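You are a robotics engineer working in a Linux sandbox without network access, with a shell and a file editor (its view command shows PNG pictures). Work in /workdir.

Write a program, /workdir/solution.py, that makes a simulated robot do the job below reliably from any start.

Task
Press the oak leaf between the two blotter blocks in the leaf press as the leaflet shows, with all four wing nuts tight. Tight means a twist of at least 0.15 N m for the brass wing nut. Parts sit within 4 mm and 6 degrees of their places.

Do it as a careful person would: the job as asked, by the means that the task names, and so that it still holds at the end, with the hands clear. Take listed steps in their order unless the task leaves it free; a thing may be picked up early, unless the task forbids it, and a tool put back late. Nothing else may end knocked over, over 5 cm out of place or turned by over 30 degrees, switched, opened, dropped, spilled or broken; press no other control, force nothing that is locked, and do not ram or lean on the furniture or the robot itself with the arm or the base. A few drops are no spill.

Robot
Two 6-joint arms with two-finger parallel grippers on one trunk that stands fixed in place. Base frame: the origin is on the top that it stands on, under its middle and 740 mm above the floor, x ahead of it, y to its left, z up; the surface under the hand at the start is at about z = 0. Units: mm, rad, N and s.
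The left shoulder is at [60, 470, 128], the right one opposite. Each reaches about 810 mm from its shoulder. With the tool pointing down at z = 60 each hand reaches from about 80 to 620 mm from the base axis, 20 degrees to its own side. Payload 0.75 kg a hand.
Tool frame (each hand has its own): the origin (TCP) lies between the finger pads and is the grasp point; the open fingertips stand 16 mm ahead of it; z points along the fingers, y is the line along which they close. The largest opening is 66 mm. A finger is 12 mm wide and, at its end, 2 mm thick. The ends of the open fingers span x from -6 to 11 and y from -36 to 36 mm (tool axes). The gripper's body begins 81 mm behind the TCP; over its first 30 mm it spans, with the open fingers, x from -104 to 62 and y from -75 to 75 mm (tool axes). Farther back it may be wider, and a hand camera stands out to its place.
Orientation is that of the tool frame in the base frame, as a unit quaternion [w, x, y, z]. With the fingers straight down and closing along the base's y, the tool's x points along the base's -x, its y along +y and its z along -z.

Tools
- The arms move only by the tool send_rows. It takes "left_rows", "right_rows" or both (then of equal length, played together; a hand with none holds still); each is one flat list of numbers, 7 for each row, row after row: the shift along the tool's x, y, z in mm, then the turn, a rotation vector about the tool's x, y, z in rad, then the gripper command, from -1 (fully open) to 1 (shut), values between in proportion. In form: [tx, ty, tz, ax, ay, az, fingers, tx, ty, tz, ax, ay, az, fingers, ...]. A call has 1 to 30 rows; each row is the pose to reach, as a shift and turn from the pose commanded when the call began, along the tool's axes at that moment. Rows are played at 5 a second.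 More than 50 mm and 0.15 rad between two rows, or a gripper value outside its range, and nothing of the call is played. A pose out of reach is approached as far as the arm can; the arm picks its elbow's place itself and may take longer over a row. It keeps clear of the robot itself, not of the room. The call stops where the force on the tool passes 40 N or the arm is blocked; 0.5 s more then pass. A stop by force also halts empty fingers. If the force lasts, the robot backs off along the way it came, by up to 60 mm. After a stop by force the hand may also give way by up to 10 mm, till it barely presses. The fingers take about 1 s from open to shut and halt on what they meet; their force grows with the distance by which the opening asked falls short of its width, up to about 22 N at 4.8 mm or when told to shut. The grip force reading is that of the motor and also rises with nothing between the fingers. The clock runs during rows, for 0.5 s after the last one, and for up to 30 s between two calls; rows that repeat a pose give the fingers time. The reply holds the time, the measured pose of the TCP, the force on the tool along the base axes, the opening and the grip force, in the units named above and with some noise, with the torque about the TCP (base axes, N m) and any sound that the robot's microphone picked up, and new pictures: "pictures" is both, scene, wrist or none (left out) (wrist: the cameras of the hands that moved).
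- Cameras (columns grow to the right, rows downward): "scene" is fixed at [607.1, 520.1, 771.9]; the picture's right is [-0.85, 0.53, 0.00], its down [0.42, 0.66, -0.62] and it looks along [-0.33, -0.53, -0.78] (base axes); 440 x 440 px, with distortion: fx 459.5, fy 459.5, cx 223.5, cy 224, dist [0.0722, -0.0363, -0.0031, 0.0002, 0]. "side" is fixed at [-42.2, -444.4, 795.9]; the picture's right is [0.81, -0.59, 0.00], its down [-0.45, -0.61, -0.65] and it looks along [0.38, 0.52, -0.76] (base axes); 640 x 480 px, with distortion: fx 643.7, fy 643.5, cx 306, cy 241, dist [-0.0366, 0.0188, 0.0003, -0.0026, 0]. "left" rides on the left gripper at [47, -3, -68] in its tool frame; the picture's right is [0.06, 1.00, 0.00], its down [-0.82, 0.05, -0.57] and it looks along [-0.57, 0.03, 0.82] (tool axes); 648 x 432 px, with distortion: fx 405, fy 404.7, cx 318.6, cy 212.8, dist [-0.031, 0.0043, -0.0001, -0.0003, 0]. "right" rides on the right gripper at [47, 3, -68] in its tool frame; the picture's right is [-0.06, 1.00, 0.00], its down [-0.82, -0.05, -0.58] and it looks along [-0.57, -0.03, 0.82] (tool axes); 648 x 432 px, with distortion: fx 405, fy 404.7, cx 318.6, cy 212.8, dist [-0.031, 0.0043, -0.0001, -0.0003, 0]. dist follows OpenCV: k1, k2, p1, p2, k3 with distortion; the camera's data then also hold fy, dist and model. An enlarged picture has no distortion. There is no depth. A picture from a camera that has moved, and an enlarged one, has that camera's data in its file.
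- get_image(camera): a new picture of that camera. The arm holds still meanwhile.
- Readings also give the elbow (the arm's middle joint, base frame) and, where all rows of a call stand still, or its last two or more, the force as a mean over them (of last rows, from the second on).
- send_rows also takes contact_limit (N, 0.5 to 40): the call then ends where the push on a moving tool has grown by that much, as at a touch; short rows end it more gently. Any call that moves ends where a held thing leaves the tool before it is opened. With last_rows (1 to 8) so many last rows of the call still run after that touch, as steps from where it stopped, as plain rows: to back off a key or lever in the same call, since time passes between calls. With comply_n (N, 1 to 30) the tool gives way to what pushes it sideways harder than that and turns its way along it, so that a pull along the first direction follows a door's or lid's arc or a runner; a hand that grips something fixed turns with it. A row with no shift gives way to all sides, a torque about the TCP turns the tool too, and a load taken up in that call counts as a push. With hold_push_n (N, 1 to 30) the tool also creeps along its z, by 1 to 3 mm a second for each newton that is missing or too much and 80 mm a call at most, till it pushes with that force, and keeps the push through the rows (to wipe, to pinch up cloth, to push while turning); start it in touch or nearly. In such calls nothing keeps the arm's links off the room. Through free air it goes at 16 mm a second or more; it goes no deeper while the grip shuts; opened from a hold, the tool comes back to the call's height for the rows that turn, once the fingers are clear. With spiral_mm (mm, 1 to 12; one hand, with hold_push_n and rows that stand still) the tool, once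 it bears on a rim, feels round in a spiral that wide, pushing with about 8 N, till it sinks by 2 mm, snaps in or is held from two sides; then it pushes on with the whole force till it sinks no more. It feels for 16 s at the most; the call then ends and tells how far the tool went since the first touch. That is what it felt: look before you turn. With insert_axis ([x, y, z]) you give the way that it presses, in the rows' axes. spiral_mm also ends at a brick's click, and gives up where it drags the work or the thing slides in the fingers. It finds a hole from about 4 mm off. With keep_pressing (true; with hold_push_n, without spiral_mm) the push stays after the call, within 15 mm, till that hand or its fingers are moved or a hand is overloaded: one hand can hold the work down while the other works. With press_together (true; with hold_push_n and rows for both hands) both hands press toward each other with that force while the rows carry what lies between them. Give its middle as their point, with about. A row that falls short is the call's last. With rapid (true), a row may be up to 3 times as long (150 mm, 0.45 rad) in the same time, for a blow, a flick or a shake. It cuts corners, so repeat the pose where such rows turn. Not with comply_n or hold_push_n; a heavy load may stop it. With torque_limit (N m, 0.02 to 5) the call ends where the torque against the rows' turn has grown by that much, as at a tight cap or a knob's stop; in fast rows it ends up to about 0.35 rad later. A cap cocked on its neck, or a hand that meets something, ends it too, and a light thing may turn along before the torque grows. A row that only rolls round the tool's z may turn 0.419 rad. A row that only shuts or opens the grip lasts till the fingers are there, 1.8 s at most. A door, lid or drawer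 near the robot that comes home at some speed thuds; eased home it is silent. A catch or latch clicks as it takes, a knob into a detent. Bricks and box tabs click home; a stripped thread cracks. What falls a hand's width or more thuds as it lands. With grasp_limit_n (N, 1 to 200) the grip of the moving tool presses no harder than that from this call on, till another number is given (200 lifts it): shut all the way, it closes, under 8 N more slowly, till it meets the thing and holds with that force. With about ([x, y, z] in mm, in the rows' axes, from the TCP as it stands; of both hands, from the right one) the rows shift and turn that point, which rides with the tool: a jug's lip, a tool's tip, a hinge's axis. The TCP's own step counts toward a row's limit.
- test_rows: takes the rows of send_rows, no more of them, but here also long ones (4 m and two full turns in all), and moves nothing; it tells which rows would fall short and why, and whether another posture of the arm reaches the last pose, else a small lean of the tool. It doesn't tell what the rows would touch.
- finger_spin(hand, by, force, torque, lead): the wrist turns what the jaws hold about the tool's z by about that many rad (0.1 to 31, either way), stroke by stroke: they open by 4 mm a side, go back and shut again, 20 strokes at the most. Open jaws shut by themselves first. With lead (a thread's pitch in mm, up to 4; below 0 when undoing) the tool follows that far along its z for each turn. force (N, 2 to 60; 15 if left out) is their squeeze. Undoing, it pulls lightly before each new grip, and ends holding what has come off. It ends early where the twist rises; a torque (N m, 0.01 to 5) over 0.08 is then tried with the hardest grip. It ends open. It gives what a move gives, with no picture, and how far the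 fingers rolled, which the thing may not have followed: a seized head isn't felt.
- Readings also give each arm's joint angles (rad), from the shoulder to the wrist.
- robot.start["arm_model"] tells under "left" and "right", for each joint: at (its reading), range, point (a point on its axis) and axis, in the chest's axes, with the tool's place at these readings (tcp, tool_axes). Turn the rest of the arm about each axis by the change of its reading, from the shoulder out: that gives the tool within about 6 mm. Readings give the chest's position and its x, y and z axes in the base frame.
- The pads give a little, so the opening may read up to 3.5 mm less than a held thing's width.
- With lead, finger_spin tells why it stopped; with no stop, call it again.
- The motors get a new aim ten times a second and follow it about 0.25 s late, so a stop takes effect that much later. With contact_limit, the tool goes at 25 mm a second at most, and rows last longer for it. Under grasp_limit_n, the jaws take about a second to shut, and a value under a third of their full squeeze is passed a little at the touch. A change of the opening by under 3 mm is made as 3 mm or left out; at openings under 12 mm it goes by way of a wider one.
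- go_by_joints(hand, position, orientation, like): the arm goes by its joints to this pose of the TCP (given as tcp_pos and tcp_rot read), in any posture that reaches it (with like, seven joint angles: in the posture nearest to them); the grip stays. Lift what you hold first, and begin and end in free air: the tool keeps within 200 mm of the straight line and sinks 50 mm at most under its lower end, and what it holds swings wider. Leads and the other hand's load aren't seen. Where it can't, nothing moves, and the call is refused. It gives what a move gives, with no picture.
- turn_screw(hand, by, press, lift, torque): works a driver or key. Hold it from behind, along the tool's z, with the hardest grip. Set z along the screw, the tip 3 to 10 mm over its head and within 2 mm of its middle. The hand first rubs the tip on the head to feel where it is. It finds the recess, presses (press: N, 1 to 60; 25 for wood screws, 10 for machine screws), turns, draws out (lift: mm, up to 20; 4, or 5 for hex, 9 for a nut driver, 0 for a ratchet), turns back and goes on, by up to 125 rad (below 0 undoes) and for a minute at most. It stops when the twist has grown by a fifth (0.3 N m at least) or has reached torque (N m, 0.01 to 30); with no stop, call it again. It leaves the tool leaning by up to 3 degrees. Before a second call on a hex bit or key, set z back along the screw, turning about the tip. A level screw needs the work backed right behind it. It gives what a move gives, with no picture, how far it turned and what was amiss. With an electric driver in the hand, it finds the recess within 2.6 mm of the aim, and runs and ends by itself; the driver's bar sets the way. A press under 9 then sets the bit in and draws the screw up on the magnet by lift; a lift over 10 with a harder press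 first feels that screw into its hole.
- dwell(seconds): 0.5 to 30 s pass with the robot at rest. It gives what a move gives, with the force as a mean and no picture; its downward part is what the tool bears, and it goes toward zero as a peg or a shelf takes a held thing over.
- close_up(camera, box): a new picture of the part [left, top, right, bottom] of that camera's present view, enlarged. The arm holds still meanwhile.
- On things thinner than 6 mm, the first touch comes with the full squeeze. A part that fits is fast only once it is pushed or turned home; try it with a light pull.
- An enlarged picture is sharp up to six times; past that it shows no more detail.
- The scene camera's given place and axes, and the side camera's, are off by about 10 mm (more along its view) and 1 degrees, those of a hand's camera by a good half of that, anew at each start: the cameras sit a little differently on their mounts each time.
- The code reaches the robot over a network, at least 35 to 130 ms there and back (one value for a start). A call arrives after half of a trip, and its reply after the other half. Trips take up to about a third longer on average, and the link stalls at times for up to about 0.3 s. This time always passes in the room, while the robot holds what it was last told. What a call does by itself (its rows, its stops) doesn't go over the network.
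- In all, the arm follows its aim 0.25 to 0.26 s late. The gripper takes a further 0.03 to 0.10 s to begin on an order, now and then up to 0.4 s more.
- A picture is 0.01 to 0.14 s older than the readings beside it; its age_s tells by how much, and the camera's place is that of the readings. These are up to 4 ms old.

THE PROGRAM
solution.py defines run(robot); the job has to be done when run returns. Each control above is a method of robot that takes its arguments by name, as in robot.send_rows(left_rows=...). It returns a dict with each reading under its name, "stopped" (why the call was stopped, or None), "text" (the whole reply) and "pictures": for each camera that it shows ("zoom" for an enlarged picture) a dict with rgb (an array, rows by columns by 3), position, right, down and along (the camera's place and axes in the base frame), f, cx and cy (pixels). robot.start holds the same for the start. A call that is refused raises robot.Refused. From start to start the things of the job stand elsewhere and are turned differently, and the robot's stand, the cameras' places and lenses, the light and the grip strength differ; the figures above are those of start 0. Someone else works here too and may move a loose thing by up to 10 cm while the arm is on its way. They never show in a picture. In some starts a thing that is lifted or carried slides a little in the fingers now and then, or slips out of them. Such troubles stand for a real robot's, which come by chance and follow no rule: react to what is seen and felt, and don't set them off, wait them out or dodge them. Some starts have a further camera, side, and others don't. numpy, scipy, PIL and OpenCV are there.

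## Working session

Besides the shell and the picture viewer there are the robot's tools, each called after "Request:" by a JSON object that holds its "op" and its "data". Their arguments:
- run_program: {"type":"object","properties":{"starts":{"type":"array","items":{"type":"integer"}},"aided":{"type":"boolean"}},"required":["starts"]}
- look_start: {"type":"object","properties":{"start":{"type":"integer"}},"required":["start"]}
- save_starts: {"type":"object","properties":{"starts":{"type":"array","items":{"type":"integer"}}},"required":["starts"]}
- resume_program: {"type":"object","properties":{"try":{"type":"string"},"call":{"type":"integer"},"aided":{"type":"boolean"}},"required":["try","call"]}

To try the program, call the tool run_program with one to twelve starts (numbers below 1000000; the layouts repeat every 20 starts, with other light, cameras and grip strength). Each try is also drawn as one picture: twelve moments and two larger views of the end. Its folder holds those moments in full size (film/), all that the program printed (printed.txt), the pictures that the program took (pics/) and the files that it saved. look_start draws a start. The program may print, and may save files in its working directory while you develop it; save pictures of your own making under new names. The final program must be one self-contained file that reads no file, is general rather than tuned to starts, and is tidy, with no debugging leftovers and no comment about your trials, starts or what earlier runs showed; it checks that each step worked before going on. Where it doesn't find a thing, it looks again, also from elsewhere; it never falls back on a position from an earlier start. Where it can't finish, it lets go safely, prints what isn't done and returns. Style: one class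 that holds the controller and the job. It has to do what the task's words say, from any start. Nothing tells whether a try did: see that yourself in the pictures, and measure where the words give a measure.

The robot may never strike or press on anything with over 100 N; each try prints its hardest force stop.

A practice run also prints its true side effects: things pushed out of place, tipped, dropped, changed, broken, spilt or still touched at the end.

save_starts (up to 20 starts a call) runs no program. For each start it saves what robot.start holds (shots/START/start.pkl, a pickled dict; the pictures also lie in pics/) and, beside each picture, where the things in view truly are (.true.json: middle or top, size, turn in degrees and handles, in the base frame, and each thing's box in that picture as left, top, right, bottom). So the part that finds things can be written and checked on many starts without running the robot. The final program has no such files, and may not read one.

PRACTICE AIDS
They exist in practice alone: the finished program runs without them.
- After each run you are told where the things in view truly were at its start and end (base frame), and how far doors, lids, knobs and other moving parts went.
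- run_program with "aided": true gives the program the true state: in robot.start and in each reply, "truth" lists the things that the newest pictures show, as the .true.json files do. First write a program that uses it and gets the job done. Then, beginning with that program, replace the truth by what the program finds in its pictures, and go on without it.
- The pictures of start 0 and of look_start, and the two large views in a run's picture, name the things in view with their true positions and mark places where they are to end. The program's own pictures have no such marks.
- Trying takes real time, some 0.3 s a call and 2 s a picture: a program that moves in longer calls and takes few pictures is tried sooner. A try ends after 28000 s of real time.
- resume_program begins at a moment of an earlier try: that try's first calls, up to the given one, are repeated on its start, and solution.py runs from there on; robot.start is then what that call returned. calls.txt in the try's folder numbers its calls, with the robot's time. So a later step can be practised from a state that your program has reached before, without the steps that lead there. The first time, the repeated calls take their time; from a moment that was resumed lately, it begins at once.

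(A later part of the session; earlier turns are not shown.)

```bash
cd /workdir && sed -n 620,1200p solution.py
```

```text
def rough_grips(T):
    """The grips from above on whatever they meet of a nut at T, each with how bad it is."""
    grips = []
    for yaw, lean in product(np.arange(24) * np.pi / 12, np.radians([0, 15, -15, 30, -30])):
        points = apply(turn(z=-yaw) @ T, NUT_POINTS)
        ends = [np.average(points, 0, np.exp(side * (points[:, 1] - points[0, 1]) / 2)) for side in (1, -1)]
        middle = np.mean(ends, 0)
        depth = (middle[2] - points[:, 2].min() - 1) / np.cos(lean)
        tool = grasp(apply(turn(z=yaw), middle), yaw, lean, depth, 4)
        grips.append((make_grip(inv(T) @ tool, np.ptp(points[:, 1]), rough=True),
                      16 + .7 * norm((ends[0] - ends[1]) * [1, 0, .5])))
    return grips

# ---------------------------------------------------------------------------------- space

MIDDLE = [(290, 30), (250, 110), (300, -70), (390, 50), (200, 0)]  # where to look for the press
SIDE = [(320, 250), (240, 250), (420, 270), (320, 140), (320, 370)]  # and for parts, on the left
STAGES = [*product((-45, 0, 45), (-38, 38)), *product((-85, -55, 55, 85), [0])]  # on the top plate


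def finger_solids(gap):
    """The corners of both fingers in the tool frame."""
    finger = np.array([[9.6, 0, 16], [-.4, 0, 16], [9.6, 1.7, 16], [-.4, 1.7, 16], [23, 29, -50],
                       [-24, 29, -50], [-24, 6.5, -50], [23, 6.5, -50]]) + [0, gap / 2, 0]
    return [finger, finger * [1, -1, 1]]


@lru_cache
def hand_points(gap):
    """Points on the outside of the hand, in the tool frame."""
    points = [along(rectangle(83, 75, z) - [21, 0, 0], 20)[:, :3] for z in (-81, -130)]
    points += [rectangle(14, 14, -64) + [54, 0, 0], circle(50, -200)]
    for finger in finger_solids(gap):
        edges = np.linspace(finger[:4], finger[[7, 6, 4, 5]], 14)
        points += [*edges, *(edges[:, ::2] + edges[:, 1::2]) / 2]
    return np.vstack(points)


class LeafPress:
    """The controller of both arms and the job. A step that does not work raises a RuntimeError."""

    def __init__(self, robot):
        self.robot = robot
        self.arms = self.left, self.right = [make_arm(name, robot.start) for name in ("left", "right")]
        self.calibrated = False
        self.base = None  # the pose of the press base
        self.parts = [make_blotter("lower blotter"), make_leaf(), make_blotter("upper blotter"), make_plate()]
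        self.stack = []  # those of the flat parts that are in the press
        self.doubt = False  # whether something went wrong since the stack was last checked
        self.loose = []  # the nuts that were seen lying about
        self.fallen = []  # the places where nuts fell
        self.missed = []  # the tool's poses in the vain tries to pick up a nut
        self.mounted = {}  # for each stud with a nut, the nut's pose in the base's frame
        self.turned = [0.] * 4  # and how far that nut has been turned on
        self.rota, self.tight = [0, 2, 1, 3], set()  # the order of tightening, and the nuts that hold
        self.wall = 465.  # the leaflet's foot is beyond this x

    # ------------------------------------------------------------------------- controller

    def tool(self, arm):
        """The true pose of the tool."""
        return forward(arm, arm.q + arm.offset)

    def read(self, reply, arm):
        w, *xyz = reply[arm.name + "_tcp_rot"]
        T = pose(reply[arm.name + "_tcp_pos"], Rotation.from_quat([*xyz, w]).as_matrix())
        arm.q = inverse(arm, T, np.array(reply[arm.name + "_joint angles"])[JOINTS] * arm.sign)
        arm.gap, arm.twist = reply[arm.name + "_finger_gap"], reply[arm.name + "_wrist_torque"][2]
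        return reply

    def anchor(self, arm):
        """Command a known pose that keeps the arm where it is, for later rows to count from."""
        arm.command = arm.q + droop(arm, arm.q)[0]
        T = forward(arm, arm.command)
        *xyz, w = Rotation.from_matrix(T[:3, :3]).as_quat().tolist()
        self.read(self.robot.go_by_joints(hand=arm.name, position=T[:3, 3].tolist(), orientation=[w, *xyz],
                                          like=np.insert(arm.command * arm.sign, 2, 0).tolist()), arm)

    def play(self, arm, rows, **options):
        """Send rows of a shift, a turn and the fingers' opening, and tell why they stopped."""
        rows = np.array(rows, float)
        rows[:, 6] = np.clip((33 - rows[:, 6]) / 33.8, -1, 1)
        reply = self.robot.send_rows(**{arm.name + "_rows": rows.ravel().tolist()}, **options)
        self.read(reply, arm)
        return reply["stopped"] or ("out of reach" if "out of reach" in reply["text"] else None)

    def send(self, arm, commands, **options):
        """Send joint commands as rows, with more rows in between where a step is too long."""
        chain = [arm.command]
        for command in commands:
            step = untwist(inv(forward(arm, chain[-1])) @ forward(arm, command))
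            count = int(max(norm(step[:3]) / 46, norm(step[3:]) / .14)) + 1
            chain += list(np.linspace(chain[-1], command, count + 1)[1:])
        for first in range(1, len(chain), 30):
            origin, part = inv(forward(arm, arm.command)), chain[first:first + 30]
            stopped = self.play(arm, [[*untwist(origin @ forward(arm, command)), arm.opening]
                                      for command in part], **options)
            if stopped:
                raise RuntimeError(f"the {arm.name} arm was stopped: {stopped}")
            arm.command = part[-1]

    def move(self, arm, *goals, speed=1.):
        """Go along straight lines through these true poses, making up for the joints' friction."""
        held, slack = arm.q + arm.offset, arm.command - arm.q - droop(arm, arm.q)[0]
        commands = []
        for q in route(arm, held, goals, speed):
            middle, band = droop(arm, q)
            moving = abs(q - held) > 1.5e-3
            slack = np.where(moving, np.sign(q - held) * band, np.clip(slack, -band, band))
            held = np.where(moving, q, held)
            commands.append(allowed(arm, q - arm.offset + middle + slack, .03))
        arm.parked = False
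        self.send(arm, commands)

    def roll(self, arm, angle, step=.4, **options):
        """Turn the hand about its own axis, and tell whether it was stopped."""
        angles = np.linspace(0, angle, int(abs(angle) / step) + 2)[1:]
        stopped = self.play(arm, [[0, 0, 0, 0, 0, a, arm.opening] for a in angles], **options)
        arm.command = arm.command + angle * ROLL
        if stopped:
            self.anchor(arm)
        return stopped

    def lift(self, arm, height, speed=.5):
        self.move(arm, shift(z=height) @ self.tool(arm), speed=speed)

    def trim(self, arm, goal, tolerance):
        """Take out the last millimetres sideways with the wrist, whose joints stick least."""
        def miss(q):
            T = forward(arm, q + arm.offset)
            return np.r_[goal[:2, 3] - T[:2, 3], 60 * yaw_of(goal @ inv(T))]

        command = arm.q + droop(arm, arm.q)[0]
        for attempt in range(5):
            error = miss(arm.q)
            if attempt and norm(error) < tolerance:
                break
            J = np.transpose([error - miss(arm.q + d) for d in np.eye(6)[3:] * 1e-4]) / 1e-4
            command = command + np.r_[0, 0, 0, np.linalg.solve(J.T @ J + 100 * np.eye(3), J.T @ error)]
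            self.send(arm, [command])
            self.send(arm, [command] * 2)

    def approach(self, arm, goal, tolerance=.5):
        """Come down to a pose slowly and exactly."""
        if self.tool(arm)[2, 3] > goal[2, 3] + 22:
            self.move(arm, shift(z=14) @ goal)
        self.move(arm, goal, speed=.3)
        self.trim(arm, goal, tolerance)

    def dip(self, arm, depth, share=1.):
        """Go this much lower by the shoulder alone, allowing for this share of its friction."""
        middle, band = droop(arm, arm.q)
        slack = (share * band + middle + arm.q - arm.command)[1]
        way = SHOULDER * (max(slack, 0) + depth / norm((self.tool(arm)[:3, 3] - arm.shoulder)[:2]))
        self.send(arm, np.linspace(arm.command, arm.command + way, max(int(depth), 0) + 3)[1:])

    def settle(self, arm, goal, tolerance):
        """Go on down if the tool has come to rest above a pose."""
        for share in (.5, .75, 1):
            excess = (self.tool(arm) - goal)[2, 3]
            if excess > tolerance:
                self.dip(arm, min(excess - 1, 4), share)

    def sink(self, arm, goal, height, push):
        """Come down the last millimetres without straying sideways, and press on."""
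        per_mm = SHOULDER / norm((goal[:3, 3] - arm.shoulder)[:2])
        self.approach(arm, forward(arm, inverse(arm, goal, arm.q) - height * per_mm), .4)
        self.dip(arm, (self.tool(arm) - goal)[2, 3] + push)

    def set_gap(self, arm, opening, **options):
        arm.opening = opening
        self.send(arm, [arm.command] * 2, **options)

    # ------------------------------------------------------------------------- free space

    def top(self):
        """The pose of the uppermost face in the press."""
        return self.base @ shift(z=sum(part.thickness for part in self.stack))

    def closed(self):
        return any(part.model is plate_model for part in self.stack)

    def tip(self, stud):
        return apply(self.base, STUDS[stud] + [0, 0, STUD_HEIGHT])

    def posts(self):
        """The top and the radius of everything that sticks up."""
        nuts = [nut.T for nut in self.loose] + [self.base @ T for T in self.mounted.values()]
        posts = [(self.tip(stud), STUD_RADIUS) for stud in range(4)]
        posts += [(T[:3, 3] + [0, 0, 11], 18) for T in nuts]
        return posts + [(apply(self.top(), [0, 0, KNOB_HEIGHT + 10]), 16)] * self.closed()

    def room(self, T, gap, floor=BOARD_TOP, load=np.zeros((0, 3))):
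        """How far a hand at T and its load keep off the floor, the press, the leaflet and the pole."""
        points = np.vstack([hand_points(gap), load])
        x, y, z = apply(T, points).T
        if (x - .7 * z > self.wall).any() or (np.hypot(x + .25 * z - 10, y) < 58).any():
            return -np.inf
        distances = [z - floor]
        if self.base is not None:
            local = apply(inv(self.top()) @ T, points)
            distances.append(np.c_[abs(local[:, :2]) - [105, 55], local[:, 2]].max(1))
            distances += [np.maximum(np.hypot(x - top[0], y - top[1]) - radius, z - top[2]) - 2
                          for top, radius in self.posts()]
        return (np.min(distances, 0) - .05 * np.maximum(16 - points[:, 2], 0)).min()

    def travel(self, arm, goal):
        """Go to a pose, as low over the things on the way as is safe."""
        for other in self.arms:
            if other is not arm and not other.parked:
                self.park(other)
        self.cross(arm, goal)

    def cross(self, arm, goal):
        here = self.tool(arm)
        load = apply(arm.load.held, arm.load.points) if arm.load else np.zeros((0, 3))
        for height in range(60, 200, 12):
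            up, over = (shift(z=max(height - T[2, 3], 0)) @ T for T in (here, goal))
            if all(self.room(forward(arm, q), arm.gap, 36, load) > 11
                   for q in route(arm, inverse(arm, up, arm.q), [over], 1.5)):
                break
        self.move(arm, *[T for T, end in ((up, here), (over, goal)) if T[2, 3] > end[2, 3] + 2], goal)

    def park(self, arm):
        self.cross(arm, level(270, 340 * arm.side, 200, 0) @ DOWN)
        arm.parked = True

    # ---------------------------------------------------------------------------- looking

    def aim(self, view):
        """Put a view where the calibration says that its camera was."""
        view.tool = forward(view.arm, view.q + view.arm.offset)
        view.T = view.tool @ view.arm.camera
        return view

    def look(self, arm):
        """A view of the hand's camera, with the fingers masked."""
        view = make_view(self.robot.get_image(camera=arm.name)["pictures"][arm.name])
        axes = (view.T @ inv(arm.mount))[:3, :3]  # given more finely than in the arm's readings
        arm.q = inverse(arm, pose(forward(arm, arm.q)[:3, 3], axes), arm.q)
        view.arm, view.q = arm, arm.q
        self.aim(view)
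        return hide(view, *apply(view.tool, finger_solids(arm.gap)))

    def viewpoints(self, arm, point, distance):
        """The tool poses in reach from which the camera has this point in the middle of its view."""
        poses = []
        for yaw in np.arange(0, 2 * np.pi, np.pi / 12):
            for pitch in np.radians([-10, 0, 10, 20, 35]):
                T = level(*point, yaw) @ DOWN @ turn(y=pitch)
                T = T @ shift(*-apply(arm.camera, [0, 0, distance]))
                if stretch(arm, T) < 580 and strain(arm, T)[1] < np.inf and self.room(T, 66, 110) > 0:
                    poses.append(T)
        return poses

    def overlook(self, arm, point, distance, *views):
        """Look at a point as steeply from above as the arm can, from elsewhere than these views."""
        def cost(T):
            (q, awkward), camera = strain(arm, T), T @ arm.camera
            alike = sum(max(120 - norm(camera[:3, 3] - view.T[:3, 3]), 0) for view in views)
            return 6 * camera[2, 2] + .5 * awkward + .15 * norm(q - arm.q) + .1 * alike

        poses = self.viewpoints(arm, point, distance)
        if poses:
            self.travel(arm, min(poses, key=cost))
        if arm.gap < 60:
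            self.set_gap(arm, OPEN)
        return self.look(arm)

    # ------------------------------------------------------------------------ calibration

    def fit_fingers(self, arm):
        """Measure where the camera sits by how it sees its own fingers."""
        self.anchor(arm)
        self.set_gap(arm, OPEN)
        view = make_view(self.robot.get_image(camera=arm.name)["pictures"][arm.name])
        tool = forward(arm, arm.q)
        arm.mount = inv(tool) @ view.T
        found = best(fit([view], finger_model(arm.gap), tool, [10, 10, 12, .008, .008, .008],
                         (40, 30, 20, 12, 6, 4, 3), tool @ shift(*d))
                     for d in product((-10, 0, 10), (-8, 0, 8), (-16, -5, 5, 16)))
        if found.share < (.6 if self.doubt else .75):
            raise RuntimeError(f"the {arm.name} camera does not see its fingers")
        arm.fingers_seen = inv(view.T) @ found.T, whitener(found, [.1, .1, .2, .002, .002, .002])
        arm.camera = inv(arm.fingers_seen[0])

    def sight_base(self, view, guesses):
        """The view with the base's pose as its camera sees it, in a list that may be empty."""
        found = best(fit([view], base_model, guess, [15, 15, 15, .08, .08, .1], WIDE) for guess in guesses)
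        if found is None or found.share < .63 or found.support < 110:
            return []
        if self.base is None:
            self.base = level(*found.T[:2, 3], BASE_TOP, yaw_of(found.T))
        return [(view, inv(view.T) @ found.T, whitener(found, [.3, .3, .4, .002, .002, .0015]))]
< truncated lines 296-301 >
...gs):
        """Fit the joints' offsets, the cameras' mounts and the base's pose to views of the base."""
        spread = np.r_[np.tile([.03, .008, .008, .05, .05, .05, 9, 9, 9, .01, .01, .01], 2), 50, 50, 1, 1]
        guess = level(*self.base[:2, 3], BASE_TOP, yaw_of(self.base))

        def residuals(x):
            for arm, values in zip(self.arms, x[:24].reshape(2, 12)):
                arm.offset, arm.camera = values[:6], arm.mount @ twist(values[6:])
            self.base = guess @ level(*x[24:])
            return np.concatenate(
                [x / spread]
                + [arm.fingers_seen[1] @ untwist(arm.camera @ arm.fingers_seen[0]) for arm in self.arms]
                + [weights @ untwist(inv(self.base) @ self.aim(view).T @ seen)
                   for view, seen, weights in sightings])

        x = least_squares(residuals, np.zeros(len(spread)), x_scale=spread, max_nfev=8).x
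        return residuals(least_squares(residuals, x, x_scale=spread, loss="soft_l1", f_scale=2,
                                       max_nfev=8).x)

    def survey(self):
        """Find the base and calibrate both arms on it."""
        self.base, sightings = None, []
        for arm in self.arms:
            self.fit_fingers(arm)
        for place in MIDDLE:
            if not sightings:
                view = self.overlook(self.left, (*place, BASE_TOP), 330)
                sightings = self.sight_base(view, self.base_candidates(view))
        if not sightings:
            raise RuntimeError("the press base was not found")
        views = [view]
        for arm in (self.right, self.left):
            poses = self.viewpoints(arm, self.base[:3, 3], 260)
            if not poses:
                raise RuntimeError("the press base is out of reach")
            joints = np.array([strain(arm, T)[0] for T in poses]) * [1, 1, 1, 2, 2, 1]
            chosen = [np.argmin(abs(joints[:, 3]) + abs(joints[:, 5]))]
            while len(chosen) < 5:
                chosen.append(norm(joints[:, None] - joints[chosen], axis=2).min(1).argmax())
            for k in sorted(chosen, key=lambda k: joints[k, 5] * -np.sign(arm.q[5])):
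                self.travel(arm, poses[k])
                views.append(self.look(arm))
                sightings += self.sight_base(views[-1], self.base_candidates(views[-1]))
        self.calibrate(sightings)
        sightings = sum((self.sight_base(self.aim(view), [self.base]) for view in views), [])
        misfit = np.sqrt(np.mean(self.calibrate(sightings)**2))
        if misfit > 1.5 or min(sum(view.arm is arm for view, _, _ in sightings) for arm in self.arms) < 4:
            raise RuntimeError("the views of the press base do not agree")
        self.calibrated, self.origin = True, self.base[:2, 3]

    # --------------------------------------------------------------------------- handling

    def over_press(self, points):
        return (abs(apply(inv(self.base), points)[..., :2]) < [105, 55]).all(-1)

    def floor(self, point):
        """The height of what lies under a point."""
        return self.top()[2, 3] if self.over_press(point) else BOARD_TOP

    def holds(self, arm, slack=0):
        """Whether the fingers are as far apart as their load is wide."""
        grip = arm.load.grip
        return max(0 if grip.rough else grip.width - 5.5 - slack, .8) < arm.gap < grip.width + 3

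    def take(self, arm, part, grip):
        """Pick up a part, with the hand in front of it."""
        self.set_gap(arm, grip.opening)
        self.move(arm, part.T @ grip.T @ shift(z=-14))
        if grip.push:
            self.sink(arm, part.T @ grip.T, 6, grip.push)
        else:
            self.approach(arm, part.T @ grip.T, .7)
            self.settle(arm, part.T @ grip.T, 1.8)
        self.set_gap(arm, SHUT, grasp_limit_n=part.squeeze)
        part.grip, part.held, arm.load = grip, inv(self.tool(arm)) @ part.T, part
        if not self.holds(arm):
            arm.load = None
            raise RuntimeError(f"the fingers missed the {part.name}")
        self.lift(arm, 22)

    def inspect(self, arm):
        """Measure how the load sits in the fingers, and return the view of all else."""
        view, part = self.look(arm), arm.load
        fits = []
        for deeper in (0, 4, 8):
            if not fits or best(fits).share < .65:
                guess = view.tool @ shift(z=-deeper) @ part.held
                fits += [fit([view], part.model, guess, [3, 3, 2, .06, .06, .06], WIDE, shift(x, y) @ guess)
                         for x, y in product((-3, 0, 3), repeat=2)]
        found = best(fits)
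        if found.share < .35 or not self.holds(arm, 4):
            raise RuntimeError(f"the {part.name} has slipped")
        part.held = inv(view.tool) @ found.T
        return hide(view, apply(found.T, part.points))

    def release(self, arm, height, back=0):
        """Open the fingers a little, draw them back and take the hand up."""
        arm.load = None
        gap = arm.gap
        for more in (4.5, 11):  # in two steps, as a light part may spring aside
            self.set_gap(arm, min(gap + more, OPEN), grasp_limit_n=200)
        if back:
            self.move(arm, self.tool(arm) @ shift(z=-back), speed=.3)
        self.lift(arm, 12, .3)
        self.lift(arm, height - 12, 1)

    def put_back(self, arm):
        """Put the load back where it was taken, unless it is a nut that sits on its stud."""
        part, T = arm.load, self.tool(arm)
        if not self.holds(arm, 8):
            way = (part.T - T)[:2, 3]  # the hand went on a little after it lost the part
            part.T = shift(*T[:2, 3] + way * 45 / max(norm(way), 45), BASE_TOP)
            self.fallen += [part.T[:3, 3]] * (part.model is nut_model)
        elif all(norm(T[:3, 3] - self.tip(stud)) > 32 for stud in self.mounted):
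            self.lift(arm, max(130 - T[2, 3], 5))
            self.cross(arm, shift(z=25) @ part.T @ inv(part.held))
            with suppress(RuntimeError):
                self.approach(arm, shift(z=2) @ part.T @ inv(part.held), 1)
            self.anchor(arm)

    def withdraw(self):
        """Free the hands and take them away."""
        for arm in self.arms:
            if not arm.parked:
                self.anchor(arm)
                if arm.load:
                    self.put_back(arm)
                self.release(arm, 40, 15)
                self.park(arm)

    def recover(self):
        """Free the hands, and look anew for what may have moved."""
        self.withdraw()
        self.loose = []
        if self.calibrated:
            with suppress(RuntimeError):  # a fallen part may cover it
                self.find_press(self.nearest(self.base[:3, 3]))

    # -------------------------------------------------------------------------- the press

    def fit_press(self, view, base):
        """Fit the press as it is now to a view, beginning with the base at this pose."""
        rise = inv(self.base) @ self.top()
        if self.closed():
            view = hide(view, *[apply(base @ T, NUT_POINTS) for T in self.mounted.values()])
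            found = fit([view], plate_model, base @ rise, [5, 5, .2, .005, .005, .04], WIDE)
            found.T[2, 3] = self.top()[2, 3]
        else:
            view = hide(view, *[apply(base @ rise, box_points(74, 28, rise[2, 3]))] * bool(self.stack))
            found, rise = fit([view], base_model, base, [5, 5, 3, .01, .01, .04], WIDE), np.eye(4)
        found.T = levelled(found.T) @ inv(rise)
        return found

    def refit_press(self, view, support=30):
        """Correct the press's pose by a view, and tell whether the view shows it well enough."""
        found = self.fit_press(view, self.base)
        shown = found.share > (.55 if self.closed() else .42) and found.support > support
        if shown:
            self.base = found.T
        return shown

    def find_press(self, arm):
        """Find the press again, which may have been moved."""
        model, z = (plate_model, self.top()[2, 3]) if self.closed() else (base_model, BASE_TOP)
        for place in [self.base[:2, 3]] + MIDDLE:
            view = self.overlook(arm, (*place, z), 270)
            fits = [self.fit_press(view, self.base)]
            if fits[0].share < .75:
                fits += [self.fit_press(view, shift(z=self.base[2, 3] - z) @ same_way(guess, self.base))
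                         for guess in candidates(view, model, (*place, z), 4)]
            found = best(fits)
            moved = norm(found.T[:2, 3] - self.base[:2, 3])
            if found.share > (.6 if moved > 4 else .45) and found.support > 80:
                for part in self.stack:
                    part.T = found.T @ inv(self.base) @ part.T
                self.base, self.origin = found.T, found.T[:2, 3] if moved > 20 else self.origin
                return
        raise RuntimeError("the press was not found")

    # ------------------------------------------------------------------ finding flat parts

    def ranked(self, part, views, guesses, spread, share):
        """The fits to views that may be this part and not a thing like it, the likeliest first."""
        others = [self.base] + [other.T for other in self.parts
                                if other is not part and other.model is part.model and other.T is not None]
        near = (self.base if part.T is None else part.T)[:3, 3]
        whole = len(views) * sum(len(group[0]) for group in part.model(np.array([0, 0, 1e4])))
        reaches = (32,) * (len(views) > 1) + WIDE[1:]
        fits = [fit(views, part.model, guess, spread, reaches) for guess in guesses]
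        fits = [found for found in fits if found.share > share and found.support > .65 * share * whole]
        fits.sort(key=lambda found: norm(found.T[:3, 3] - near) / 1200 + .15 * tilt_of(found.T)
                  - found.support / whole)
        return [found for k, found in enumerate(fits)
                if not any(norm((rival.T - found.T)[:3, 3]) < 15 for rival in fits[:k] * (len(views) > 1))
                and not any((abs(untwist(inv(same_way(T, found.T)) @ found.T))
                             < [90, 12, 5.5, .2, .1, .2]).all() for T in others)]

    def find_level(self, part, view, place):
        """The pose of a flat part that lies level in a view, or None."""
        guesses = candidates(view, part.model, place, 4, part.period)
        fits = self.ranked(part, [view], guesses, [8, 8, 8, .04, .04, .08], .75)
        return levelled(fits[0].T) if fits and tilt_of(fits[0].T) < .06 else None

    def find_slanted(self, part, views, place):
        """The pose of a flat part that lies anyhow in two views, or None."""
        spread, guesses = [20, 20, 20, .3, .3, .2], []
        for view in views:
            poses = candidates(view, part.model, place, 4, part.period)
            poses += slanted_candidates(view, part.model, place, part.period)
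            guesses += [found.T for found in self.ranked(part, [view], poses, spread, .35)[:8]]
        fits = self.ranked(part, views, guesses, spread, .65)
        if not fits:
            return None
        return levelled(fits[0].T) if tilt_of(fits[0].T) < .05 else fits[0].T

    def find_near(self, arm, part, place):
        """The pose of a flat part that shows around a place, or None."""
        view = self.overlook(arm, place, 300)
        T = None if self.doubt else self.find_level(part, view, place)
        if T is None:
            T = self.find_slanted(part, [view, self.overlook(arm, place, 300, view)], place)
        return T

    def find(self, arm, part):
        """Search for a flat part, first where it was last seen, and at last with the other arm."""
        places = [(arm, (x, y * arm.side, part.rest)) for x, y in SIDE]
        if part.T is not None:
            other = self.left if arm is self.right else self.right
            places = [(arm, part.T[:3, 3]), (arm, self.top()[:3, 3]), *places, (other, self.top()[:3, 3])]
        for arm, place in places:
            T = self.find_near(arm, part, place)
            if T is not None and norm(T[:3, 3] - place) > 70:  # look again with it in the middle
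                T = self.find_near(arm, part, T[:3, 3])
            if T is not None:
                part.T, part.home = T, levelled(T) if part.home is None else part.home
                return
        raise RuntimeError(f"the {part.name} was not found")

    def arm_by(self, part):
        """The arm on whose side a flat part is laid out."""
        return self.right if part.model is plate_model else self.left

    def take_stock(self):
        """See where the flat parts lie. The leaflet stands beyond them."""
        for part in self.parts:
            self.find(self.arm_by(part), part)
            self.wall = max(self.wall, min(part.T[0, 3] + 65, 510))
        self.doubt = False

    # ---------------------------------------------------------------- handling flat parts

    def edge_grips(self, part, handles):
        """The grips across a flat part at these handles, each with how bad it is."""
        for x, z, width in handles:
            ends = apply(part.T, [(x, width / 2, z), (x, -width / 2, z)])
            depth = np.clip(min(end[2] - self.floor(end) for end in ends) + 1, 2, part.depth)
            push = 3 * (part.model is leaf_model and depth < part.depth)
            for yaw in np.arange(0, 2 * np.pi, np.pi / 12 if part.model is plate_model else np.pi):
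                for lean in np.radians([0, 10, -10, 20, -20, 30, -30, 38]):
                    aside = 4 - 3.5 * np.sign(lean * push)  # on the ground only the lower corner grips
                    grazing = lean < -.4  # the camera would see the part almost edge on
                    yield (make_grip(grasp((x, 0, z), yaw, lean, depth, aside), width, push),
                           8 * abs(lean) + 3 * grazing + abs(np.sin(yaw)) + abs(x) / 15)

    def face_grips(self, part):
        """The grips on both faces of a flat part, over one of its long edges, each with how bad it is."""
        for (x, _, width), side in product(part.handles, (1, -1)):
            edge = shift(x, side * width / 2, -part.thickness / 2) @ turn(x=-side * np.pi / 2)
            for yaw, lean in product((0, np.pi), np.radians([0, 20, -20])):
                yield (make_grip(edge @ grasp((0, 0, 0), yaw, lean, 11), part.thickness, side=side),
                       2 + 4 * abs(lean) + abs(x) / 15)

    def plan_carry(self, arm, part):
        """The best grip and the best way round for a part on the stack, if it can go there at once."""
        plans = []
        for grip, bad in self.edge_grips(part, part.handles[:1]):
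            for place in (shift(z=part.thickness), level(0, 0, part.thickness, np.pi)):
                poses = [shift(z=z) @ T @ grip.T for T in (part.T, self.top() @ place) for z in (7, 40)]
                cost = bad + sum(strain(arm, T)[1] for T in poses)
                if cost < np.inf and all(self.room(T, 66, 0) > -3 for T in poses):
                    plans.append((cost, grip, place))
```

```bash
cd /workdir && sed -n 1200,1520p solution.py
```

```text
                    plans.append((cost, grip, place))
        return min(plans, key=lambda plan: plan[0])[1:] if plans else None

    def plan_rescue(self, arm, part):
        """The best grip for a part that lies badly and the pose in which to let it go, if there is one."""
        plans, half, floor = [], part.points[:, 1].max(), min(BOARD_TOP, part.T[2, 3] - part.thickness)
        on_blotter = part.model is leaf_model and self.floor(part.T[:3, 3]) > BASE_TOP + 5
        grips = list(self.edge_grips(part, part.handles))
        for grip, bad in grips + list(self.face_grips(part)) * (part.model is not plate_model):
            poses = [part.T @ grip.T @ shift(z=-back) for back in (0, 10, 25, 45)]
            bad += sum(strain(arm, T)[1] for T in poses[::3]) + 4 * (np.pi - tilt_of(poses[0]))**2
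            bad += 6 * tries(part, grip.T[:3, 3])
            bad += 9 * (on_blotter and grip.opening > 52)  # the fingers would close on the blotter
            if bad == np.inf:
                continue
            room = min(self.room(T, grip.opening, floor) for T in poses)
            bad += min(room + 1, 0)**2 / 3
            for way in [np.eye(4), FLIP] * int(room > -4.5):
                goal = part.home @ way
                if grip.side:  # slanted, so that it falls flat on the stack
                    goal = (self.top() @ way @ shift(y=-grip.side * half) @ turn(x=grip.side * .65)
                            @ shift(0, grip.side * half, part.thickness))
                cost = bad + strain(arm, goal @ grip.T)[1]
                if cost < np.inf and self.room(shift(z=5) @ goal @ grip.T, grip.opening) > 0:
                    plans.append((cost, grip, goal))
        return min(plans, key=lambda plan: plan[0])[1:] if plans else None

    def nudge(self, arm, part):
        """Push a part away from the press by its edge, with the fingers shut."""
        x, y, _ = apply(inv(self.base), part.T[:3, 3])
        outward, plans = self.base[:2, :2] @ [x if abs(x) > 105 else .7 * x, y], []
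        for point, tangent in part.model(np.array([0, 0, 1e4]))[0][0].reshape(-1, 2, 3):
            way = np.cross([0, 0, 1], part.T[:3, :3] @ tangent)
            tips = apply(part.T, point * [1, 1, 0] - [0, 0, 4 + part.thickness / 3]) - 7 * way
            bad = abs(point @ tangent) / 15 - 9 * way[:2] @ outward / norm(outward) + 2 * tries(part, point)
            for yaw, lean in product((np.pi / 2, -np.pi / 2), (0, .35)):
                T = grasp(tips, np.arctan2(way[1], way[0]) + yaw, lean, 0, 4)
                ends = [T, shift(*(36 + 3 * part.thickness) * way) @ T]
                cost = bad + 6 * lean + sum(strain(arm, end)[1] for end in ends)
                if cost < np.inf and all(self.room(shift(z=4) @ end, 0, -9) > 0 for end in ends):
                    plans.append((cost, point, *ends))
        if not plans:
            raise RuntimeError(f"the {part.name} lies out of reach")
        _, point, begin, end = min(plans, key=lambda plan: plan[0])
        part.tried.append(point)
        self.travel(arm, shift(z=50) @ begin)
        self.set_gap(arm, SHUT, grasp_limit_n=200)
        self.approach(arm, shift(z=6) @ begin, 1)
        self.move(arm, begin, end, speed=.25)
        self.lift(arm, 50)

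    def fetch(self, arm, part, grip):
        """Pick up a flat part, after a close look unless that would show it edge on."""
        part.tried.append(grip.T[:3, 3])
        self.travel(arm, part.T @ grip.T @ shift(z=-45))
        if not grip.side:
            found = fit([self.look(arm)], part.model, part.T, [5, 5, 2, .015, .015, .05], WIDE)
            if found.share < (.5 if len(part.tried) < 2 else .38):
                raise RuntimeError(f"the {part.name} has moved")
            part.T = levelled(found.T) if tilt_of(part.T) < .01 else found.T
        self.take(arm, part, grip)
        part.tried = []

    def rescue(self, arm, part):
        """Take a part that has fallen or sits badly to where it can be gripped well."""
        plan = self.plan_rescue(arm, part)
        if plan is None or (len(part.tried) % 4 == 3 and not self.over_press(part.T[:3, 3])):
            return self.nudge(arm, part)
        grip, goal = plan
        self.fetch(arm, part, grip)
        part.T = goal
        self.lift(arm, 30)
        self.travel(arm, shift(z=30) @ goal @ inv(part.held))
        if not grip.side:
            with suppress(RuntimeError):  # as a part that hangs aslant has to be put down, too
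                self.inspect(arm)
        self.approach(arm, shift(z=2) @ goal @ inv(part.held), 1)
        self.release(arm, 40, 25 * abs(grip.side))

    def check(self, arm, part):
        """Look at a part that was put down, and add it to the stack if it sits well."""
        self.set_gap(arm, OPEN)
        view = self.look(arm)
        found = best(fit([view], part.model, part.T, [4, 4, 3, .01, .01, .05], reaches, part.T @ shift(y=y))
                     for y in (0, -4, 4) for reaches in (WIDE, WIDE[3:]))
        if not self.refit_press(hide(view, apply(found.T, part.points))):
            raise RuntimeError("the press is not where it was")
        error = untwist(inv(self.top() @ part.place) @ found.T)
        tolerance = min(part.tolerance + .6 * part.misses, 3.5)
        if found.share < .7 or norm(error[:2]) > tolerance or abs(error[5]) > .07:
            part.misses += 1
            raise RuntimeError(f"the {part.name} does not sit in its place")
        self.stack.append(part)

    def review(self, arm):
        """Make sure that the uppermost part in the press still sits well."""
        if self.stack:
            self.find_press(arm)
            self.stack[-1].misses += 1
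            self.check(arm, self.stack.pop())
        self.doubt = False

    def lay(self, arm, part):
        """Lay the blotter or leaf in the hand on the stack."""
        over = shift(z=self.tip(0)[2] + 16 - self.top()[2, 3]) @ self.top() @ part.place @ inv(part.held)
        aside = self.base[:2, 1] * np.sign(self.base[:2, 1] @ (arm.shoulder - self.base[:3, 3])[:2])
        self.travel(arm, shift(*55 * aside) @ over)
        found = self.fit_press(self.inspect(arm), self.base)
        if found.share < .4 or norm(found.T[:3, 3] - self.base[:3, 3]) > 8:
            raise RuntimeError("the press is not where it was")
        self.move(arm, over, shift(z=13) @ self.top() @ part.place @ inv(part.held), speed=.7)
        if not self.refit_press(self.inspect(arm), 12):
            raise RuntimeError("the press is not where it was")
        lowest = apply(inv(part.held), np.vstack(finger_solids(arm.gap)))[:, 2].min()
        goal = shift(z=2 + max(-lowest - part.thickness, 0)) @ self.top() @ part.place
        self.approach(arm, goal @ inv(part.held))
        part.T = self.top() @ part.place
        self.release(arm, 55)
        self.check(arm, part)

    def close(self, arm, plate):
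        """Lower the top plate in the hand over the studs."""
        def height():
            return (self.tool(arm) @ plate.held - seat)[2, 3]

        seat, studs = self.top() @ plate.place, self.tip(0)[2] - self.top()[2, 3]
        for _ in range(2):
            self.travel(arm, shift(z=studs + 16) @ seat @ inv(plate.held))
            self.inspect(arm)
            self.sink(arm, shift(z=studs) @ seat @ inv(plate.held), 8, 9)
            if height() < studs - 2.5:
                break
        if 8 < height() < studs - 4.5:  # stop short of the blotter, which the held plate would drag
            self.move(arm, shift(z=4.5) @ seat @ inv(plate.held), speed=.15)
        if 10 < height() < studs + 4:  # it rests on the studs, so feel round for them
            self.anchor(arm)
            self.play(arm, [[0, 0, 0, 0, 0, 0, SHUT]] * 3, hold_push_n=3, spiral_mm=6,
                      insert_axis=(-self.tool(arm)[2, :3]).tolist())
            self.anchor(arm)
        if height() > 10:
            raise RuntimeError("the top plate did not go over the studs")
        plate.T = seat
        self.release(arm, 50)
        view = self.overlook(arm, seat[:3, 3], 250)
        found = best(fit([view], plate_model, seat, [4, 4, 4, .04, .04, .04], reaches)
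                     for reaches in (WIDE, WIDE[3:]))
        if found.share < .55 or not self.accept_plate(plate, found.T):
            raise RuntimeError("the top plate does not lie flat on the blotter")

    def accept_plate(self, plate, T):
        """Add the top plate to the stack if it lies flat on it at this pose, and tell whether it does."""
        T, height = same_way(T, self.base), BASE_TOP + sum(part.thickness for part in self.parts)
        error = untwist(inv(level(*self.base[:2, 3], height, yaw_of(self.base))) @ T)
        if (abs(error) < [12, 12, 4, .06, .06, .1]).all():
            self.stack.append(plate)
            self.base = level(*T[:2, 3], BASE_TOP, yaw_of(T))
        return self.closed()

    def add_part(self, part):
        """Take the next flat part a step further on its way into the press."""
        arm = self.arm_by(part)
        if arm is self.right and not self.doubt:
            self.find_press(arm)
        self.find(arm, part)
        if arm is self.right and self.accept_plate(part, part.T):
            return
        plan = self.plan_carry(arm, part)
        at_home = norm((part.T - part.home)[:2, 3]) <= 12
        on_press = self.over_press(apply(part.T, part.points)).any() and not at_home
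        if plan is None or on_press or tilt_of(part.T) > .5 or len(part.tried) > 1:
            self.doubt = True
            self.rescue(arm, part)
        elif self.doubt:
            self.review(arm)
        else:
            grip, part.place = plan
            if arm is self.right:  # the plate will hide the studs, so measure them now, in the same posture
                self.travel(arm, shift(z=70) @ self.top() @ part.place @ grip.T)
                self.refit_press(self.look(arm))
            self.fetch(arm, part, grip)
            (self.close if arm is self.right else self.lay)(arm, part)

    # ------------------------------------------------------------------------------ reach

    def reach(self, arm, point):
        """How far the arm has to stretch to turn a nut at a point."""
        return stretch(arm, level(*point[:2], 97, 0) @ DOWN)

    def nearest(self, point):
        return min(self.arms, key=lambda arm: self.reach(arm, point))

    def arm_for(self, stud):
        """The arm that works at a stud: the right one, by the nuts, unless it is too far."""
        left, right = (self.reach(arm, self.tip(stud)) for arm in self.arms)
        return self.right if right < max(left, 578) else self.left

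    def farthest(self, base):
        return max(min(self.reach(arm, point) for arm in self.arms) for point in apply(base, STUDS))

    def may_stand(self, base):
        """Whether the press at this pose is near where it stood and clear of the parts beside it."""
        rim = apply(base, along(rectangle(105, 55), 5)[:, :3])
        return norm(base[:2, 3] - self.origin) < 41 and all(
            (abs(apply(inv(part.T), rim)) - part.points.max(0))[:, :2].max(1).min() > 10
            for part in self.parts[len(self.stack):])

    def pull(self):
        """The shift of the press that brings all its studs within reach, if one is needed."""
        if self.farthest(self.base) < (591 if self.stack else 585) or len(self.mounted) == 4:
            return None
        shifts = [np.array([x, y, 0.]) for x, y in product(range(-42, 1, 2), range(-20, 21, 2))]
        shifts = [d for d in shifts if self.may_stand(shift(*d) @ self.base)] + [np.zeros(3)]
        pull = min(shifts, key=lambda d: max(self.farthest(shift(*d) @ self.base) - 579, 0) + .05 * norm(d))
        return pull if norm(pull) > 7 else None

    def draw_near(self):
        """Pull the press a little towards the robot, by a stud."""
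        pull, studs = self.pull(), [stud for stud in range(4) if stud not in self.mounted]
        stud = max(studs, key=lambda stud: pull @ self.tip(stud))
        point = self.tip(stud) * [1, 1, 0] + [0, 0, self.top()[2, 3] + 6]
        arm = self.nearest(point)
        grip = min((grasp(point, np.arctan2(d[1], d[0]), 0, 4) for d in (pull, -pull)),
                   key=lambda T: strain(arm, T)[1])
        self.travel(arm, shift(z=50) @ grip)
        self.set_gap(arm, 30)
        self.approach(arm, grip, 1)
        self.set_gap(arm, SHUT, grasp_limit_n=200)
        if not 2 < arm.gap < 9:
            raise RuntimeError("the fingers missed the stud")
        begin = self.tool(arm)
        for more in range(0, 30, 4):  # the arm gives, so the aim leads until the press has followed
            self.move(arm, shift(*pull * (1 + more / norm(pull))) @ begin, speed=.25)
            short = pull - (self.tool(arm) - begin)[:3, 3] * [1, 1, 0]
            if short @ pull < 4 * norm(pull):
                break
        self.base = shift(*pull - short) @ self.base
        self.send(arm, [arm.q + droop(arm, arm.q)[0]] * 2)
        self.release(arm, 50)
        self.find_press(arm)

    # ------------------------------------------------------------------------- loose nuts

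    def fit_nut(self, view, point, floor):
        """The pose of the nut that stands or lies near a point, if there is one."""
        guesses = solid_candidates(view, nut_model, point, nut_poses(*point[:2], floor), 10, 3)
        found = best(fit([view], nut_model, guess, [2, 2, 2, .15, .15, .15], (6, 4, 3, 3))
                     for score, guess in guesses if score > .55)
        if found is None or found.share < .65:
            return None
        return levelled(found.T) if tilt_of(found.T) < .2 else found.T

    def misses(self, nut):
        """How often the fingers came for a nut at this place in vain."""
        return sum(norm((T - nut.T)[:3, 3]) < 30 for T in self.missed)

    def note_nuts(self, view):
        """Note the nuts in a view that are not known yet, be they beside the press or on it."""
        top = self.top()
        view = hide(view, apply(top, np.vstack([circle(*ring) for ring in KNOB])),
                    *[apply(self.base @ T, NUT_POINTS) for T in self.mounted.values()])
        around = hide(view, apply(top, box_points(105, 55, top[2, 3] - BOARD_TOP)))
        for seen, floor in ((around, BOARD_TOP), (view, top[2, 3])):
            for point in [point for point in spots(seen, floor + 8) if self.floor(point) == floor][:10]:
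                T = self.fit_nut(seen, point, floor)
                if T is None or any(norm((T - nut.T)[:2, 3]) < 15 for nut in self.loose):
                    continue
                stud = min(range(4), key=lambda stud: norm(T[:3, 3] - self.tip(stud)))
                if tilt_of(T) > .1 or norm(T[:2, 3] - self.tip(stud)[:2]) > 6:
                    self.loose.append(make_nut(T))
                elif stud not in self.mounted:
                    self.mounted[stud] = inv(self.base) @ T
                    self.turned[stud] = max(self.turned[stud], FIRST_TURN)

    def find_nuts(self):
        """Search until there is a nut to go on with, first where one fell."""
        places = [(self.nearest(place), place[:2]) for place in self.fallen]
        places += [(self.right, (x, -y)) for x, y in [(385, 230)] + SIDE]
        places += [(arm, place) for place in [self.base[:2, 3]] + MIDDLE for arm in self.arms]
        places += [(self.left, place) for place in SIDE]
        mounted = len(self.mounted)
        for arm, place in places:
            self.note_nuts(self.overlook(arm, (*place, BOARD_TOP), 270))
            self.fallen = self.fallen[1:]
            if len(self.mounted) > mounted or any(self.misses(nut) < 3 for nut in self.loose):
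                return
        if not self.loose:
            raise RuntimeError("a wing nut was not found")

    def plan_pick(self, arm, T, grips):
        """The cost of the best of these grips on a nut at T, and that grip."""
        plans = []
        for grip, bad in grips:
            tool = T @ grip.T
            lean = np.pi - tilt_of(tool)
            if lean < .65:
                q, awkward = strain(arm, tool)
                awkward += strain(arm, shift(z=30) @ tool)[1]
                cost = bad + awkward + (lean / .4)**2 + .1 * abs(q - arm.q)[5]
                if cost < np.inf and self.room(tool, grip.opening, -1) > -2:
                    alike = sum(is_near(tool, other, 30, .5) for other in self.missed)
                    sight = np.linspace(T[:3, 3], apply(shift(z=32) @ tool, arm.camera[:3, 3]), 20)
                    hidden = any(point[2] < self.floor(point) for point in sight[1:])
                    plans.append((cost + 5 * alike + 15 * hidden, grip))
        return min(plans, key=lambda plan: plan[0], default=(np.inf, None))

    def needed(self):
        """The arms that have a stud left without a nut."""
        return [arm for arm in self.arms
                if any(self.arm_for(stud) is arm for stud in range(4) if stud not in self.mounted)]

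    def plan_nut(self, nut):
        """The arm and the grip for a nut, and whether it can go on a stud with them."""
        for arm in self.needed() * int(tilt_of(nut.T) < .3 and self.misses(nut) < 3):
            grip = self.plan_pick(arm, nut.T, tip_grips(nut.T, [0]))[1]
            if grip:
                return arm, grip, True
        grips = tip_grips(nut.T) + rough_grips(nut.T)
        plans = [(*self.plan_pick(arm, nut.T, grips), arm) for arm in self.arms]
        _, grip, arm = min(plans, key=lambda plan: plan[0] + 2 * plan[2].parked)
        if not grip:
            raise RuntimeError("a wing nut lies out of reach")
```

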